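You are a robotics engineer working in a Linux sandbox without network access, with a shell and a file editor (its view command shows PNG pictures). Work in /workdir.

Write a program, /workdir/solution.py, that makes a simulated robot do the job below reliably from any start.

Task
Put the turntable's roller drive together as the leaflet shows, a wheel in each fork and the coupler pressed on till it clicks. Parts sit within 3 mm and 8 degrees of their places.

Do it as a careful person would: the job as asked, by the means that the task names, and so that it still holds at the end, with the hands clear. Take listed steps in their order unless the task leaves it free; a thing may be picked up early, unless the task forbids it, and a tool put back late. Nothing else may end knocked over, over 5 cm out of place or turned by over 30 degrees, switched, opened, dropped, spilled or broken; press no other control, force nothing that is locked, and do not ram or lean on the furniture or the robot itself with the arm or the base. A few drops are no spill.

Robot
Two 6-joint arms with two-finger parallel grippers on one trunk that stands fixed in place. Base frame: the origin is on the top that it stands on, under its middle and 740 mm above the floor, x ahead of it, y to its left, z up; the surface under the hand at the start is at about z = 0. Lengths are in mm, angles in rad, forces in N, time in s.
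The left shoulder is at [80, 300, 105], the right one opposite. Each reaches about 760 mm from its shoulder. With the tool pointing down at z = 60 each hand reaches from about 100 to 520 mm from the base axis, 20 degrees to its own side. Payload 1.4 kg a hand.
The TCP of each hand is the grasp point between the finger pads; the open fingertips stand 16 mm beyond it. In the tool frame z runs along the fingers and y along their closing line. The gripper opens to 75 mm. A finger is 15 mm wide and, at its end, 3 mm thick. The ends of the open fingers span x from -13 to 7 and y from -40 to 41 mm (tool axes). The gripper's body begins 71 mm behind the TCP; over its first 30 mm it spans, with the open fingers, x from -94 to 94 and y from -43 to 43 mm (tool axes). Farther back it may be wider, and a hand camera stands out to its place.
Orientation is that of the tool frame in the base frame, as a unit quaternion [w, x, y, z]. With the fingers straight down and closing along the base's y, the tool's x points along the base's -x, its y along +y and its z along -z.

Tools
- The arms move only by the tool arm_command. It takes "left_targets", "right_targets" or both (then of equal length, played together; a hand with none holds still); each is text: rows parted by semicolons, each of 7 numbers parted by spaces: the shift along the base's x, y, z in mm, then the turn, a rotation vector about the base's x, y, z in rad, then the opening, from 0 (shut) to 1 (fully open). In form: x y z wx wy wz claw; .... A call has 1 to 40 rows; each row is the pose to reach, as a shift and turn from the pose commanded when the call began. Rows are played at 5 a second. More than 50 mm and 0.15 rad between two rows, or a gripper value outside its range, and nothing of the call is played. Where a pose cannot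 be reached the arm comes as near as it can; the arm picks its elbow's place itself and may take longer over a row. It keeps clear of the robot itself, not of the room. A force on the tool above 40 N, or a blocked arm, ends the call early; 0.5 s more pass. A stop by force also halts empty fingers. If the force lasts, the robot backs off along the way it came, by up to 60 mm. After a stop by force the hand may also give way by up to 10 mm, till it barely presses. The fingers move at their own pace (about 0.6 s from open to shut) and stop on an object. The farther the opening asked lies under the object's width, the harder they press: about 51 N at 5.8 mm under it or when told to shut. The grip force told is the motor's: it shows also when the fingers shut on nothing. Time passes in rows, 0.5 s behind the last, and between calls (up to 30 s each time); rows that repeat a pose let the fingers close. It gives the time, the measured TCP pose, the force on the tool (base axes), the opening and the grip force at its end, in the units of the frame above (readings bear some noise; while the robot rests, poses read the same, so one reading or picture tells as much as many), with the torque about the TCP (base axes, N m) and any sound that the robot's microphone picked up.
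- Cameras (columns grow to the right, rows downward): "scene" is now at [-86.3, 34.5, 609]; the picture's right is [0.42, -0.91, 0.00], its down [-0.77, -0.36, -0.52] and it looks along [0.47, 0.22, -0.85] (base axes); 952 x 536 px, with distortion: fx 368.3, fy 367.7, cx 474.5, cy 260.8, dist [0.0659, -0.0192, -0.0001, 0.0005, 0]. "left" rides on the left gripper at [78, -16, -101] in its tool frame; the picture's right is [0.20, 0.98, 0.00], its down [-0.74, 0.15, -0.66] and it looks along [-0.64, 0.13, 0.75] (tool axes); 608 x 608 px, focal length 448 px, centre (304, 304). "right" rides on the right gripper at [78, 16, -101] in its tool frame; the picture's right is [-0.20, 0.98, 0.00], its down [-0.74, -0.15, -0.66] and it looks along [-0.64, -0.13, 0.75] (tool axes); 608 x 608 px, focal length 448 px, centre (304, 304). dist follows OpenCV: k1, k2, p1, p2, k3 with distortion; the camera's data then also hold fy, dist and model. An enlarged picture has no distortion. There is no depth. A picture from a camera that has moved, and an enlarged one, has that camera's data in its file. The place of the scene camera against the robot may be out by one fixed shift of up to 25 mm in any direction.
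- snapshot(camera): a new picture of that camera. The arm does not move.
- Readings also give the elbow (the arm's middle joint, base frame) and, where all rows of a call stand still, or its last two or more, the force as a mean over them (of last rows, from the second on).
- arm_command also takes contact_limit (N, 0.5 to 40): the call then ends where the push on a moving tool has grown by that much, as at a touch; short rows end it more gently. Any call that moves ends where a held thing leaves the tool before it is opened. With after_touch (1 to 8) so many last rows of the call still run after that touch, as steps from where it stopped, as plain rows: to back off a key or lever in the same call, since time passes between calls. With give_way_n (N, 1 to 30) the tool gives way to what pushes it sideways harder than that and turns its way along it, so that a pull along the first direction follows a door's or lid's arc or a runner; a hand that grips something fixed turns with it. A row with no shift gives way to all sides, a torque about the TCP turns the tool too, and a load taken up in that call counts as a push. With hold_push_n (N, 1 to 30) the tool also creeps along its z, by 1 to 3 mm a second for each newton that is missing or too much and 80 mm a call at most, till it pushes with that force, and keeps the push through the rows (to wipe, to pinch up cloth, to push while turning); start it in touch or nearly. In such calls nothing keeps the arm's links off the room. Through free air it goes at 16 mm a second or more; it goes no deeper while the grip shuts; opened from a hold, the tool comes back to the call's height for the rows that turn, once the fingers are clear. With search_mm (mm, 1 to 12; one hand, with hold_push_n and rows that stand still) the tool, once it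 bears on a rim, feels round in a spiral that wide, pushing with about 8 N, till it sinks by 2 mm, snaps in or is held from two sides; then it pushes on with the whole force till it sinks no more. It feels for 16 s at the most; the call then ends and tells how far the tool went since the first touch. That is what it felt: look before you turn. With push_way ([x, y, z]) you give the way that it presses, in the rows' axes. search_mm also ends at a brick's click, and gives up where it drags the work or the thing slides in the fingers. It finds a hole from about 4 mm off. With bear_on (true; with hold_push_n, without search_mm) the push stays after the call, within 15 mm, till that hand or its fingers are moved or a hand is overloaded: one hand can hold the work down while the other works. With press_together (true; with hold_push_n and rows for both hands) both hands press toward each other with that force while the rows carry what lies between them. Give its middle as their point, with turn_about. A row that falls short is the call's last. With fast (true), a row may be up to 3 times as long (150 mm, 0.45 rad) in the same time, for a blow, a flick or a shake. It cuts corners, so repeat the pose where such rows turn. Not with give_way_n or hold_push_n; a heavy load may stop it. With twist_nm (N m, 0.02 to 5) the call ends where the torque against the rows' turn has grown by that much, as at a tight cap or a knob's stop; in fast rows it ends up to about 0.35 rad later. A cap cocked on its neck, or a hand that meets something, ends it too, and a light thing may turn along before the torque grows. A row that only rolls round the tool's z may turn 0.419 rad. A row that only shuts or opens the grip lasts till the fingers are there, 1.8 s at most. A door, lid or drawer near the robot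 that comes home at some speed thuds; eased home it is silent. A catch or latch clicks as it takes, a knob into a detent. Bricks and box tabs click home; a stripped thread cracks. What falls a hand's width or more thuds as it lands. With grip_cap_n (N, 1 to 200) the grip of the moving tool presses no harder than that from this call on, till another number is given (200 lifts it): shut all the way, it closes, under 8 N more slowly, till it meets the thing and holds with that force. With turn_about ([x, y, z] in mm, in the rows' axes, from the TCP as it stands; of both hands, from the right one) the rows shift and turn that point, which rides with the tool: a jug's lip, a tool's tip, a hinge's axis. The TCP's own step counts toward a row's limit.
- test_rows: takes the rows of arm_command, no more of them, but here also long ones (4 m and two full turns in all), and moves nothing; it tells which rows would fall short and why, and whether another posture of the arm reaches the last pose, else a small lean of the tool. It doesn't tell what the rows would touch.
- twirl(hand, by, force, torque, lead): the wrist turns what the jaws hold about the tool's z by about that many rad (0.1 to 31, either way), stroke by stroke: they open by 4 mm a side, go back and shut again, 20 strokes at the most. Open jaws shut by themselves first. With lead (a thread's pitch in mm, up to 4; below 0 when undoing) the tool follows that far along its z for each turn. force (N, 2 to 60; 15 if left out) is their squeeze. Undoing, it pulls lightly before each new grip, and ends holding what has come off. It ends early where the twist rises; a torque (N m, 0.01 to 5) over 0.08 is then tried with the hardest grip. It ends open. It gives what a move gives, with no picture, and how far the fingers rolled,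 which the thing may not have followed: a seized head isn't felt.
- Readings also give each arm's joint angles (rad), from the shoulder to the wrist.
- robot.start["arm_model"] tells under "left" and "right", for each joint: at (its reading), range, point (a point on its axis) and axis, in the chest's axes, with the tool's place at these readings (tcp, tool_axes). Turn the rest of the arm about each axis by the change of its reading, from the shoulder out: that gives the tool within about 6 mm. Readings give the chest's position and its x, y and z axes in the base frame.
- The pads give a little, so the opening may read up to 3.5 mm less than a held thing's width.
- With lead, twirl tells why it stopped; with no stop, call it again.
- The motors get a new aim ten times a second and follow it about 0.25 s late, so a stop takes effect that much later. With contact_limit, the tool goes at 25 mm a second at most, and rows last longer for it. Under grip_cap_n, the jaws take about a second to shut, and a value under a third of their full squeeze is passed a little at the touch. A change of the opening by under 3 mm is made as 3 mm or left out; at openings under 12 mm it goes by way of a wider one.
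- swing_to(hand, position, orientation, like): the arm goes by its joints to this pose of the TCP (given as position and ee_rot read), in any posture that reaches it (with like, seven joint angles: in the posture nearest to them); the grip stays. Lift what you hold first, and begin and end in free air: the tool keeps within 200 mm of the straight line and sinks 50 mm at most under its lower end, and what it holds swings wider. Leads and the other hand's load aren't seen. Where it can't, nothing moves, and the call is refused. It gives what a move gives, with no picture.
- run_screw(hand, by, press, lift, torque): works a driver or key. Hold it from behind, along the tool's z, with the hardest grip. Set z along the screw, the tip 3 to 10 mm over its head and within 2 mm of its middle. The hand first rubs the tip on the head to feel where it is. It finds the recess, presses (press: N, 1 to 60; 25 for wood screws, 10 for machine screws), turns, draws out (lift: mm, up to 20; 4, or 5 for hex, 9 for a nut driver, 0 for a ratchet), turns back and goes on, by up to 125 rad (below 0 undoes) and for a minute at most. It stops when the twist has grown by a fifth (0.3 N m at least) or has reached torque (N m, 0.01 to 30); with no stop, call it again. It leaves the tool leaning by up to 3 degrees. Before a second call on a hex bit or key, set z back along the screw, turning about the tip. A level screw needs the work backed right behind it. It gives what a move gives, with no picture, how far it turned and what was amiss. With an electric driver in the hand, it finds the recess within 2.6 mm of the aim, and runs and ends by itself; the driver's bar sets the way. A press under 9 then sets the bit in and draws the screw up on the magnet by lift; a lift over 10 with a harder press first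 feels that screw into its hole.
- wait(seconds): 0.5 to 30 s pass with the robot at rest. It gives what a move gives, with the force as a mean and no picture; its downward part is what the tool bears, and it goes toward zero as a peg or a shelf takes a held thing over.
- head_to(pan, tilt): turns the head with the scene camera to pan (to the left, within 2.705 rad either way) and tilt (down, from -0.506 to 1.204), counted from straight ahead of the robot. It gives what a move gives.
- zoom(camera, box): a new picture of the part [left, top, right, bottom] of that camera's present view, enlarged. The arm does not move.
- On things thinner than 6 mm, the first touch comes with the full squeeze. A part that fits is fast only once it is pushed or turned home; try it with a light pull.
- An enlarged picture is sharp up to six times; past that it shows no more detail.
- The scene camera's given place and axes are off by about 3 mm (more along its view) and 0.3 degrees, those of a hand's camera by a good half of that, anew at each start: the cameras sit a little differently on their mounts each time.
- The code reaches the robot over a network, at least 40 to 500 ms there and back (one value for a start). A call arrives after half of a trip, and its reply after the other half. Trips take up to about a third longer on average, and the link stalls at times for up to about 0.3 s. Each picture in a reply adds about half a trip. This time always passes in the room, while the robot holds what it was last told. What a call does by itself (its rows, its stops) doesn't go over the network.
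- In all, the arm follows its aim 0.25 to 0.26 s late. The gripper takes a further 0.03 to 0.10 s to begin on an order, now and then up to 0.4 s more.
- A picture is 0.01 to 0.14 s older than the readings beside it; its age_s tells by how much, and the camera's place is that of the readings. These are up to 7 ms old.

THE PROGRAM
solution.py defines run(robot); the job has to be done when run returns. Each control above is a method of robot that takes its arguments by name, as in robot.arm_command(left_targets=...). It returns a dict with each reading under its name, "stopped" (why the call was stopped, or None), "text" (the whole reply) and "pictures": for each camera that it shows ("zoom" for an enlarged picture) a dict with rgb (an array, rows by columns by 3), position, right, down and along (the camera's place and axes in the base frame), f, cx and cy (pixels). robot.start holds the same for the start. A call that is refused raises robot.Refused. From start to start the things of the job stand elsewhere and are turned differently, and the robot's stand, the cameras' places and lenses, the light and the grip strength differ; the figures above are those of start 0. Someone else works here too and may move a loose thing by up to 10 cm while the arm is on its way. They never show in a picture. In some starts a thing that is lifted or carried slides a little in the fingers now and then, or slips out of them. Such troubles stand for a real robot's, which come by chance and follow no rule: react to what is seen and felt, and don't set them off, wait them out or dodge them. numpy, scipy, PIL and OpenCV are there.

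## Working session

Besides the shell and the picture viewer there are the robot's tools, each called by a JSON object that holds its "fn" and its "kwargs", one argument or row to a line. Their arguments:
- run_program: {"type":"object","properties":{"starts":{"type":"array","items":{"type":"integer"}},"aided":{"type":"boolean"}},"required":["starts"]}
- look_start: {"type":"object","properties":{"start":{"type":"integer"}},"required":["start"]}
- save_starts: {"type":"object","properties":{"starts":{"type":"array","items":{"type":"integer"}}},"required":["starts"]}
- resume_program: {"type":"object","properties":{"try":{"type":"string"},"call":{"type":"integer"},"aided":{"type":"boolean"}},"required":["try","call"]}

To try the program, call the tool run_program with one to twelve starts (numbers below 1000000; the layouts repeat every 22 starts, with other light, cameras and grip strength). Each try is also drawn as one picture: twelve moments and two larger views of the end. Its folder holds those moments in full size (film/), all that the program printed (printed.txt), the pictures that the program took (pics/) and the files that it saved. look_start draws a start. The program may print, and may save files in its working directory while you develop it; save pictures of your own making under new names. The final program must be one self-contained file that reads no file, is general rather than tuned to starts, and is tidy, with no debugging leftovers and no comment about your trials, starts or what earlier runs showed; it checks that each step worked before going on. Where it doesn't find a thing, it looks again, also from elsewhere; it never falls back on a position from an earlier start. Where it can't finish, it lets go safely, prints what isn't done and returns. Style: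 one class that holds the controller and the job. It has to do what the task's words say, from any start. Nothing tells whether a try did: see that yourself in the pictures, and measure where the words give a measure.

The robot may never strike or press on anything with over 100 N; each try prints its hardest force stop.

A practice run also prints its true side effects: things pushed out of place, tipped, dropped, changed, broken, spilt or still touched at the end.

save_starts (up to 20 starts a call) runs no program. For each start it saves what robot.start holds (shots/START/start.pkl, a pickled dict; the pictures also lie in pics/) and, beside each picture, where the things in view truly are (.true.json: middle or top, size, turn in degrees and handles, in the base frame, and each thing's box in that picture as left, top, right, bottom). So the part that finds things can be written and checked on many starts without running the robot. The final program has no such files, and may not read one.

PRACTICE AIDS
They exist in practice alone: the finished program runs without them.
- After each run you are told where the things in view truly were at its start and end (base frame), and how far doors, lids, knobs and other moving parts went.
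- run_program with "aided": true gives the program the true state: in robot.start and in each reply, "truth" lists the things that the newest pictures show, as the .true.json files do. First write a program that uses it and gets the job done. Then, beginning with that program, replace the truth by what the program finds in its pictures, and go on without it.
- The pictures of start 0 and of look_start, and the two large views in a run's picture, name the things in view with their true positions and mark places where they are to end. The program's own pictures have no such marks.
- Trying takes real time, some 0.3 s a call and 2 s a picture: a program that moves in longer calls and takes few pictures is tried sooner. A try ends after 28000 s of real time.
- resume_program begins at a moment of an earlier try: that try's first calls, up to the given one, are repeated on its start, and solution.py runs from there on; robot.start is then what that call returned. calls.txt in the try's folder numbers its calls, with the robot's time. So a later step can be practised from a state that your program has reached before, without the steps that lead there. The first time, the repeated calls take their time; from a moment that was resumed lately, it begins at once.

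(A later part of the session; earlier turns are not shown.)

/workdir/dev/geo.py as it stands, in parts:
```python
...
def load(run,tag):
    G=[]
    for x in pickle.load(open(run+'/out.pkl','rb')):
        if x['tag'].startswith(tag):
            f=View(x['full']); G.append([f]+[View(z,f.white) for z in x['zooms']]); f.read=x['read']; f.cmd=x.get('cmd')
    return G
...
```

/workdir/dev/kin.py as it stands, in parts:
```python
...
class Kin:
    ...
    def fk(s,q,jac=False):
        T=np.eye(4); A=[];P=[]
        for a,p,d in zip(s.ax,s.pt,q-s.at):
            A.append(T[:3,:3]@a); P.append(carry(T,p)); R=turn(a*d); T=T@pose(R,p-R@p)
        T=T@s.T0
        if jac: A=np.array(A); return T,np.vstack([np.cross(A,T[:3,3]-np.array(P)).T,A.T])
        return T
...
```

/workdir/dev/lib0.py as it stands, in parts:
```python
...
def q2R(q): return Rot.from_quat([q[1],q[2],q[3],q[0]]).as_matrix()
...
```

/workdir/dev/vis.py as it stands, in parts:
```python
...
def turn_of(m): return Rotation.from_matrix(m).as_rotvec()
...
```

View /workdir/dev/a.png

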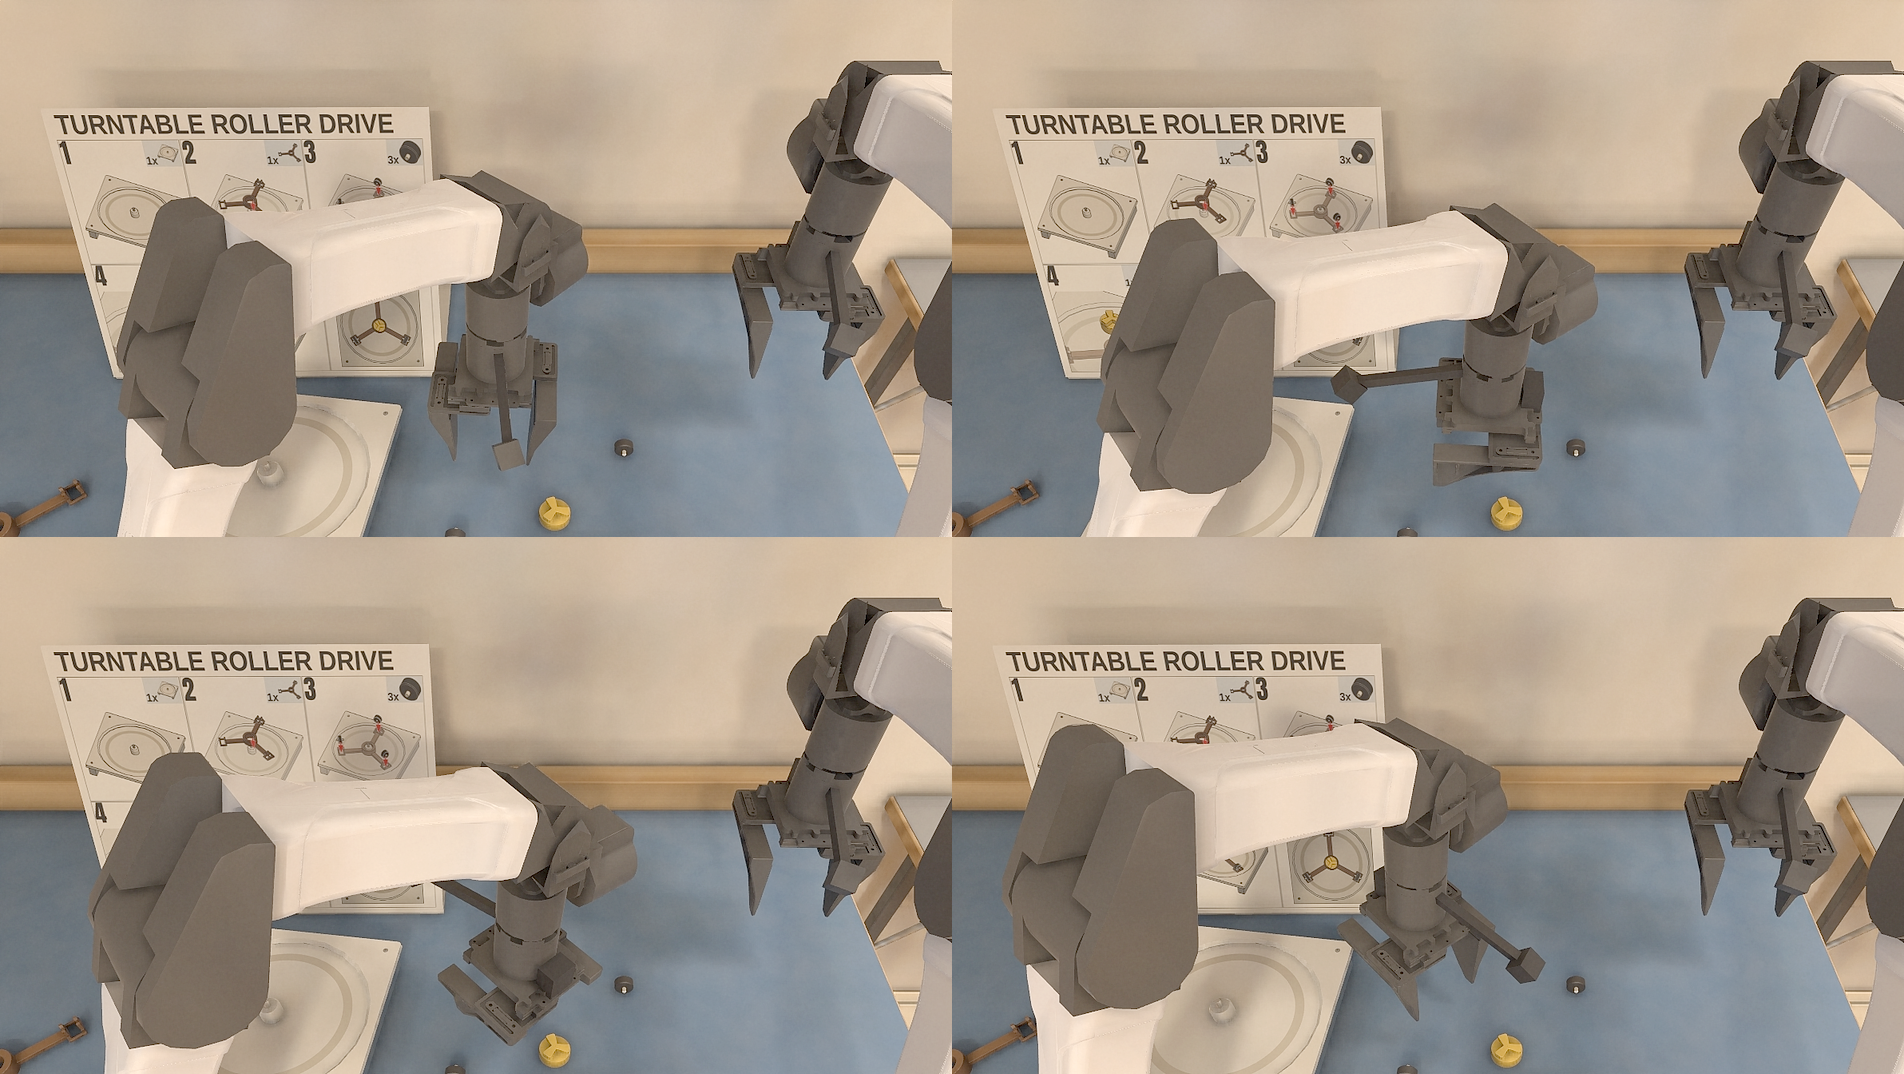

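```bash
cd /workdir; cat runs/005_start1/pics/005_left.json; echo; cat runs/005_start1/pics/006_zoom.json; echo; cat runs/009_start3/pics/006_scene.json; echo; cat runs/009_start3/pics/007_zoom.json; echo; cat dev/fric.py; cat dev/col.py
python3 - <<'E'
import pickle,sys
sys.path.insert(0,'dev')
from kin import *
m,out=pickle.load(open('runs/008_start3/out.pkl','rb'))
st=pickle.load(open('shots/3/start.pkl','rb')); st['arm_model']=m; K=Kin(st,'left')
E=[]
for p,R,r in out:
    T=K.fk(np.array(r['left_joint angles'])[K.k]); E.append(np.r_[T[:3,3]-r['left_position'],np.degrees(turn_of(T[:3,:3]@q2R(r['left_ee_rot']).T))])
print(np.mean(E,0),np.std(E,0))
m,out=pickle.load(open('runs/009_start3/out.pkl','rb')); st['arm_model']=m; K=Kin(st,'left')
for r,_,_ in out:
    T=K.fk(np.array(r['left_joint angles'])[K.k]); print(np.r_[T[:3,3]-r['left_position'],np.degrees(turn_of(T[:3,:3]@q2R(r['left_ee_rot']).T))])
print(out[0][1].keys(),out[0][2].keys(),out[0][0].keys())
E
```

```text
{"position": [244.3, 345.9, 203.8], "right": [-0.1991, 0.98, -0.0028], "down": [0.7319, 0.1506, 0.6646], "along": [0.6517, 0.1303, -0.7472], "f": 447.8, "cx": 304.0, "cy": 304.0, "age_s": 0.101}
{"position": [244.3, 345.9, 203.8], "right": [-0.1991, 0.98, -0.0028], "down": [0.732, 0.1506, 0.6645], "along": [0.6516, 0.1303, -0.7473], "f": 1361.3, "cx": 316.2, "cy": 620.2, "age_s": 0.108}


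from kin import *
np.set_printoptions(precision=1,suppress=True,linewidth=200)
rows=[]
for s in(3,4,5,7):
    am,out=pickle.load(open(f'runs/008_start{s}/out.pkl','rb')); K=Kin({'arm_model':am,'chest position':[0,0,105]},'left')
    QC=[];QR=[];QJ=[];F=[]
    for p,R,r in out:
        qj=np.array(r['left_joint angles'])[K.k]; QJ.append(qj); QC.append(K.ik(pose(R,p),qj)); QR.append(K.ik(pose(q2R(r['left_ee_rot']),r['left_position']),qj))
    QC,QR,QJ=[np.array(x)*1000 for x in(QC,QR,QJ)]; off=(QR-QJ).mean(0); Q=(QR+QJ+off)/2
    print(s,'off',off,'sd',(QR-QJ).std(0)); e=QC-Q; dq=np.diff(Q,axis=0,prepend=Q[:1])
    for sg in(1,-1):
        m=np.where(sg*dq>2.5,e,np.nan); print('  ',sg,np.nanmean(m[:45],0),np.nanmean(m[45:],0),'sd',np.nanstd(m,0))
    ims=[]
    for j in range(6):
        im=np.full((230,310,3),255,'uint8'); x=np.arange(90)*3.4; c=QC[:,j].mean(); k=200/max(60,np.ptp(QC[:,j]))
        for y,col in((QC[:,j],(0,0,255)),(Q[:,j],(255,0,0))): cv2.polylines(im,[np.c_[x,115-(y-c)*k].astype('int32')],False,col,1,cv2.LINE_AA)
        ims.append(im)
    rows.append(np.hstack(ims))
cv2.imwrite('dev/a.png',np.vstack(rows[:3]))
import json,pickle,numpy as np,cv2
np.set_printoptions(precision=2,suppress=True,linewidth=200)
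def lc(px):
    L=np.log(np.median(px.reshape(-1,3),0)+4.); return '%3d %5.2f %5.2f'%(np.exp(L.mean()),L[0]-L[2],L[1]-(L[0]+L[2])/2)
print('   table | plinth | guide | coupler | rest | wheel || L finger | R finger | R table')
for s in range(0,24):
    t=json.load(open(f'shots/{s}/pics/000_scene.true.json'))
    d=pickle.load(open(f'shots/{s}/start.pkl','rb'))
    im=d['pictures']['scene']['rgb'].astype(float); w=np.log(im[...,0]+4)-np.log(im[...,2]+4)
    o={}
    for th in t['things']:
        b=th['box']; c=im[b[1]:b[3],b[0]:b[2]]; cw=w[b[1]:b[3],b[0]:b[2]]
        if 'plinth' in th['name']: o['p']=lc(c[c.sum(2)>np.percentile(c.sum(2),60)])
        if 'guide' in th['name']: o['g']=lc(c[cw>np.percentile(cw,94)])
        if 'coupler' in th['name']: o['c']=lc(c[cw>np.percentile(cw,50)])
        if 'rest' in th['name']: o['r']=lc(c[cw>np.percentile(cw,70)])
        if 'wheel' in th['name'] and 'rest' not in th['name']: o['w']=lc(c[c.sum(2)<np.percentile(c.sum(2),35)])
    L=d['pictures']['left']['rgb'];R=d['pictures']['right']['rgb']
    print('%2d'%s,lc(im[w<np.percentile(w,25)]),*['|'+o[k] for k in 'pgcrw'],'||',lc(L[540:600,150:500]),'|',lc(R[540:600,150:500]),'|',lc(R[50:200,250:400]))
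[-0.03  0.06  0.02  0.01 -0.02 -0.01] [0.23 0.19 0.21 0.05 0.08 0.07]
[ 0.21  0.18 -0.15  0.07 -0.03 -0.  ]
[-0.   -0.08 -0.18 -0.01  0.06  0.03]
[ 0.03  0.07 -0.06  0.1  -0.01 -0.07]
[-0.19 -0.07  0.09  0.01 -0.03 -0.02]
dict_keys(['position', 'right', 'down', 'along', 'f', 'cx', 'cy', 'fy', 'dist', 'model', 'age_s', 'rgb']) dict_keys(['position', 'right', 'down', 'along', 'f', 'cx', 'cy', 'age_s', 'rgb']) dict_keys(['stopped', 'text', 'time_s', 'left_position', 'left_ee_rot', 'left_wrist_force', 'left_ft_torque', 'left_grip_width', 'left_gripper_force', 'left_joint angles', 'left_elbow', 'right_position', 'right_ee_rot', 'right_wrist_force', 'right_ft_torque', 'right_grip_width', 'right_gripper_force', 'right_joint angles', 'right_elbow', "left joints allow a turn about the tool's z of", 'chest position', 'chest axes', 'head pan, tilt'])cat: runs/009_start3/pics/006_scene.json: No such file or directory
cat: runs/009_start3/pics/007_zoom.json: No such file or directory
```

View /workdir/start0/pics/000_left.png

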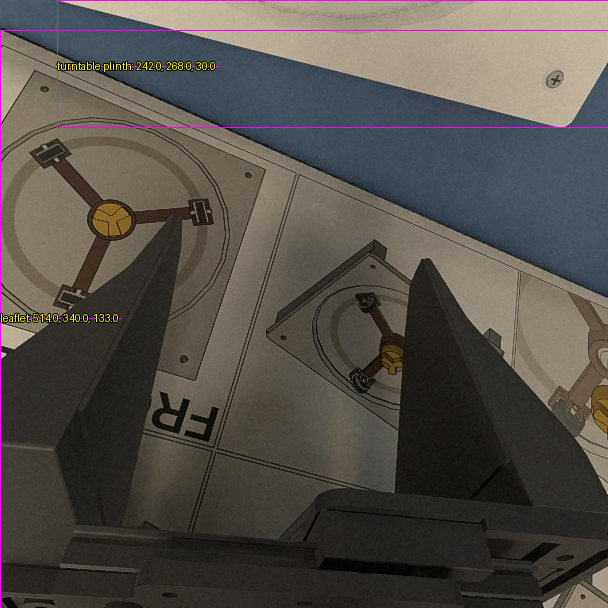

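```bash
cd /workdir; export OMP_NUM_THREADS=1; python3 dev/col.py; python3 - <<'E'
import sys; sys.path.insert(0,'dev')
from geo import *
G=load('runs/006_start3','plinth')
print([len(g) for g in G])
ims=[np.clip((g[0].raw[...,::-1]/255.)**.7*300,0,255).astype('uint8') for g in G[:6]]
cv2.imwrite('dev/a.png',np.vstack([np.hstack(ims[:3]),np.hstack((ims[3:]+ims)[:3])]))
E
```

```text
   table | plinth | guide | coupler | rest | wheel || L finger | R finger | R table
 0 104 -0.51  0.04 |191  0.06  0.04 | 62  0.62  0.04 |154  0.77  0.23 |141  0.50  0.09 | 49 -0.16  0.02 ||  38  0.13  0.02 |  41  0.07 -0.04 | 105 -0.38 -0.00
 1  76 -0.35  0.02 |136  0.24  0.03 | 34  0.90  0.04 | 88  1.23  0.32 | 87  0.73  0.09 | 39  0.08  0.01 ||  65  0.19  0.02 |  46  0.11  0.01 |  84 -0.42  0.02
 2  69 -0.35  0.04 |147  0.21  0.05 | 49  0.79  0.04 | 94  0.79  0.18 | 81  0.73  0.09 | 16 -0.06  0.09 ||  48  0.23  0.04 |  49  0.26  0.04 |  87 -0.24  0.05
 3  74 -0.23  0.01 |127  0.32  0.02 | 20  1.20  0.05 | 78  1.34  0.33 | 77  0.88  0.09 | 30  0.23 -0.01 ||  36  0.33  0.01 |  51  0.18 -0.01 |  92 -0.31  0.02
 4  81 -0.31  0.04 |151  0.26  0.05 | 39  0.97  0.05 | 91  1.21  0.34 |102  0.73  0.10 | 33  0.00  0.03 ||  37  0.19  0.04 |  44  0.31  0.01 |  86 -0.23  0.02
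 5  77 -0.32 -0.01 |137  0.24  0.02 | 25  1.05  0.02 | 89  1.22  0.32 | 84  0.74  0.07 | 26  0.11  0.02 ||  46  0.21  0.01 |  54  0.13  0.01 | 111 -0.39  0.03
 6  69 -0.13  0.04 |125  0.42  0.05 | 38  1.10  0.05 | 74  1.37  0.35 | 96  0.84  0.10 | 14  0.41  0.02 ||  46  0.33  0.04 |  43  0.40  0.03 |  62 -0.13  0.03
 7  92 -0.38  0.04 |171  0.20  0.06 | 39  0.38  0.01 |114  1.08  0.32 |120  0.67  0.11 | 38 -0.09  0.03 ||  44  0.22  0.01 |  47  0.17  0.02 |  99 -0.30  0.03
 8  87 -0.32  0.01 |160  0.25  0.03 | 43  0.92  0.04 |114  1.16  0.29 |103  0.71  0.08 | 34  0.10  0.01 ||  41  0.27  0.02 |  47  0.19 -0.01 |  93 -0.34  0.01
 9  61 -0.36  0.05 |116  0.24  0.06 | 32  0.85  0.06 | 74  1.22  0.37 | 72  0.73  0.12 | 19  0.05  0.07 ||  41  0.25  0.03 |  42  0.31  0.02 |  77 -0.23  0.03
10  74 -0.34  0.03 |147  0.20  0.03 | 46  0.81  0.01 | 73  1.03  0.28 | 97  0.65  0.07 | 15  0.00  0.06 ||  53  0.13  0.01 |  66  0.12  0.02 | 132  0.61  0.07
11  88 -0.41  0.03 |159  0.15  0.03 | 36  0.79  0.04 |114  1.00  0.28 |112  0.62  0.09 | 35 -0.13  0.01 ||  35  0.20 -0.01 |  34  0.15 -0.01 |  83 -0.35  0.02
12  79 -0.25  0.01 |139  0.32  0.02 | 41  0.93  0.01 | 98  1.28  0.32 |101  0.79  0.08 | 39  0.13 -0.01 ||  37  0.24  0.02 |  39  0.23  0.02 |  76 -0.30  0.03
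13  79 -0.37  0.04 |141  0.21  0.04 | 44  0.84  0.04 | 93  1.20  0.34 | 95  0.69  0.09 | 34  0.06  0.00 ||  31  0.25  0.01 |  48  0.25  0.03 |  86 -0.29  0.03
14 101 -0.36  0.03 |195  0.21  0.04 | 47  0.78  0.01 |122  1.07  0.29 |128  0.69  0.09 | 28  0.02 -0.01 ||  34  0.17  0.00 |  39  0.08  0.01 |  99 -0.36  0.03
15  92 -0.33  0.02 |159  0.21  0.03 | 40  0.79 -0.00 |126  1.02  0.25 |120  0.66  0.07 | 40 -0.05  0.03 ||  46  0.11  0.01 |  38  0.05  0.00 |  99 -0.35  0.02
16  91 -0.37  0.03 |162  0.19  0.03 | 34  0.83  0.00 |110  1.17  0.33 |125  0.66  0.08 | 24 -0.11  0.05 ||  34  0.06  0.03 |  51  0.10 -0.01 | 112 -0.29  0.02
17  82 -0.27  0.01 |171  0.29  0.03 | 28  1.04  0.02 |121  0.98  0.20 | 98  0.82  0.08 | 28  0.16  0.01 ||  29  0.20 -0.03 |  32  0.18 -0.03 |  96 -0.27  0.02
18  88 -0.37  0.01 |153  0.20  0.02 | 60  0.76  0.02 |122  0.96  0.24 |114  0.66  0.07 | 44 -0.06 -0.01 ||  40  0.17  0.02 |  44  0.07  0.01 |  97 -0.43  0.01
19 100 -0.36  0.04 |197  0.20  0.05 | 55  0.80  0.03 |118  1.13  0.31 |132  0.67  0.09 | 38  0.03  0.01 ||  35  0.28  0.01 |  44  0.16  0.01 | 106 -0.31  0.04
20  92 -0.43  0.02 |173  0.13  0.04 | 52  0.70  0.03 |108  1.04  0.31 |117  0.58  0.08 | 37 -0.13 -0.01 ||  37  0.16  0.00 |  45  0.17 -0.02 |  94 -0.32  0.01
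21  65 -0.37  0.05 |123  0.21  0.06 | 23  1.00  0.08 | 87  1.22  0.36 | 76  0.70  0.12 | 30 -0.03  0.05 ||  40  0.07  0.04 |  51  0.14  0.01 | 105 -0.35  0.04
22  81 -0.32  0.04 |152  0.25  0.05 | 33  0.91  0.06 |118  1.01  0.26 |110  0.71  0.10 | 38  0.05  0.05 ||  39  0.21  0.03 |  38  0.13  0.02 |  98 -0.34  0.04
23  94 -0.38  0.03 |179  0.17  0.04 | 48  0.75  0.02 |118  1.13  0.34 |123  0.65  0.08 | 42 -0.11  0.01 ||  41  0.10  0.00 |  36  0.14  0.02 | 102 -0.33  0.02
[2, 2, 2, 2]
```

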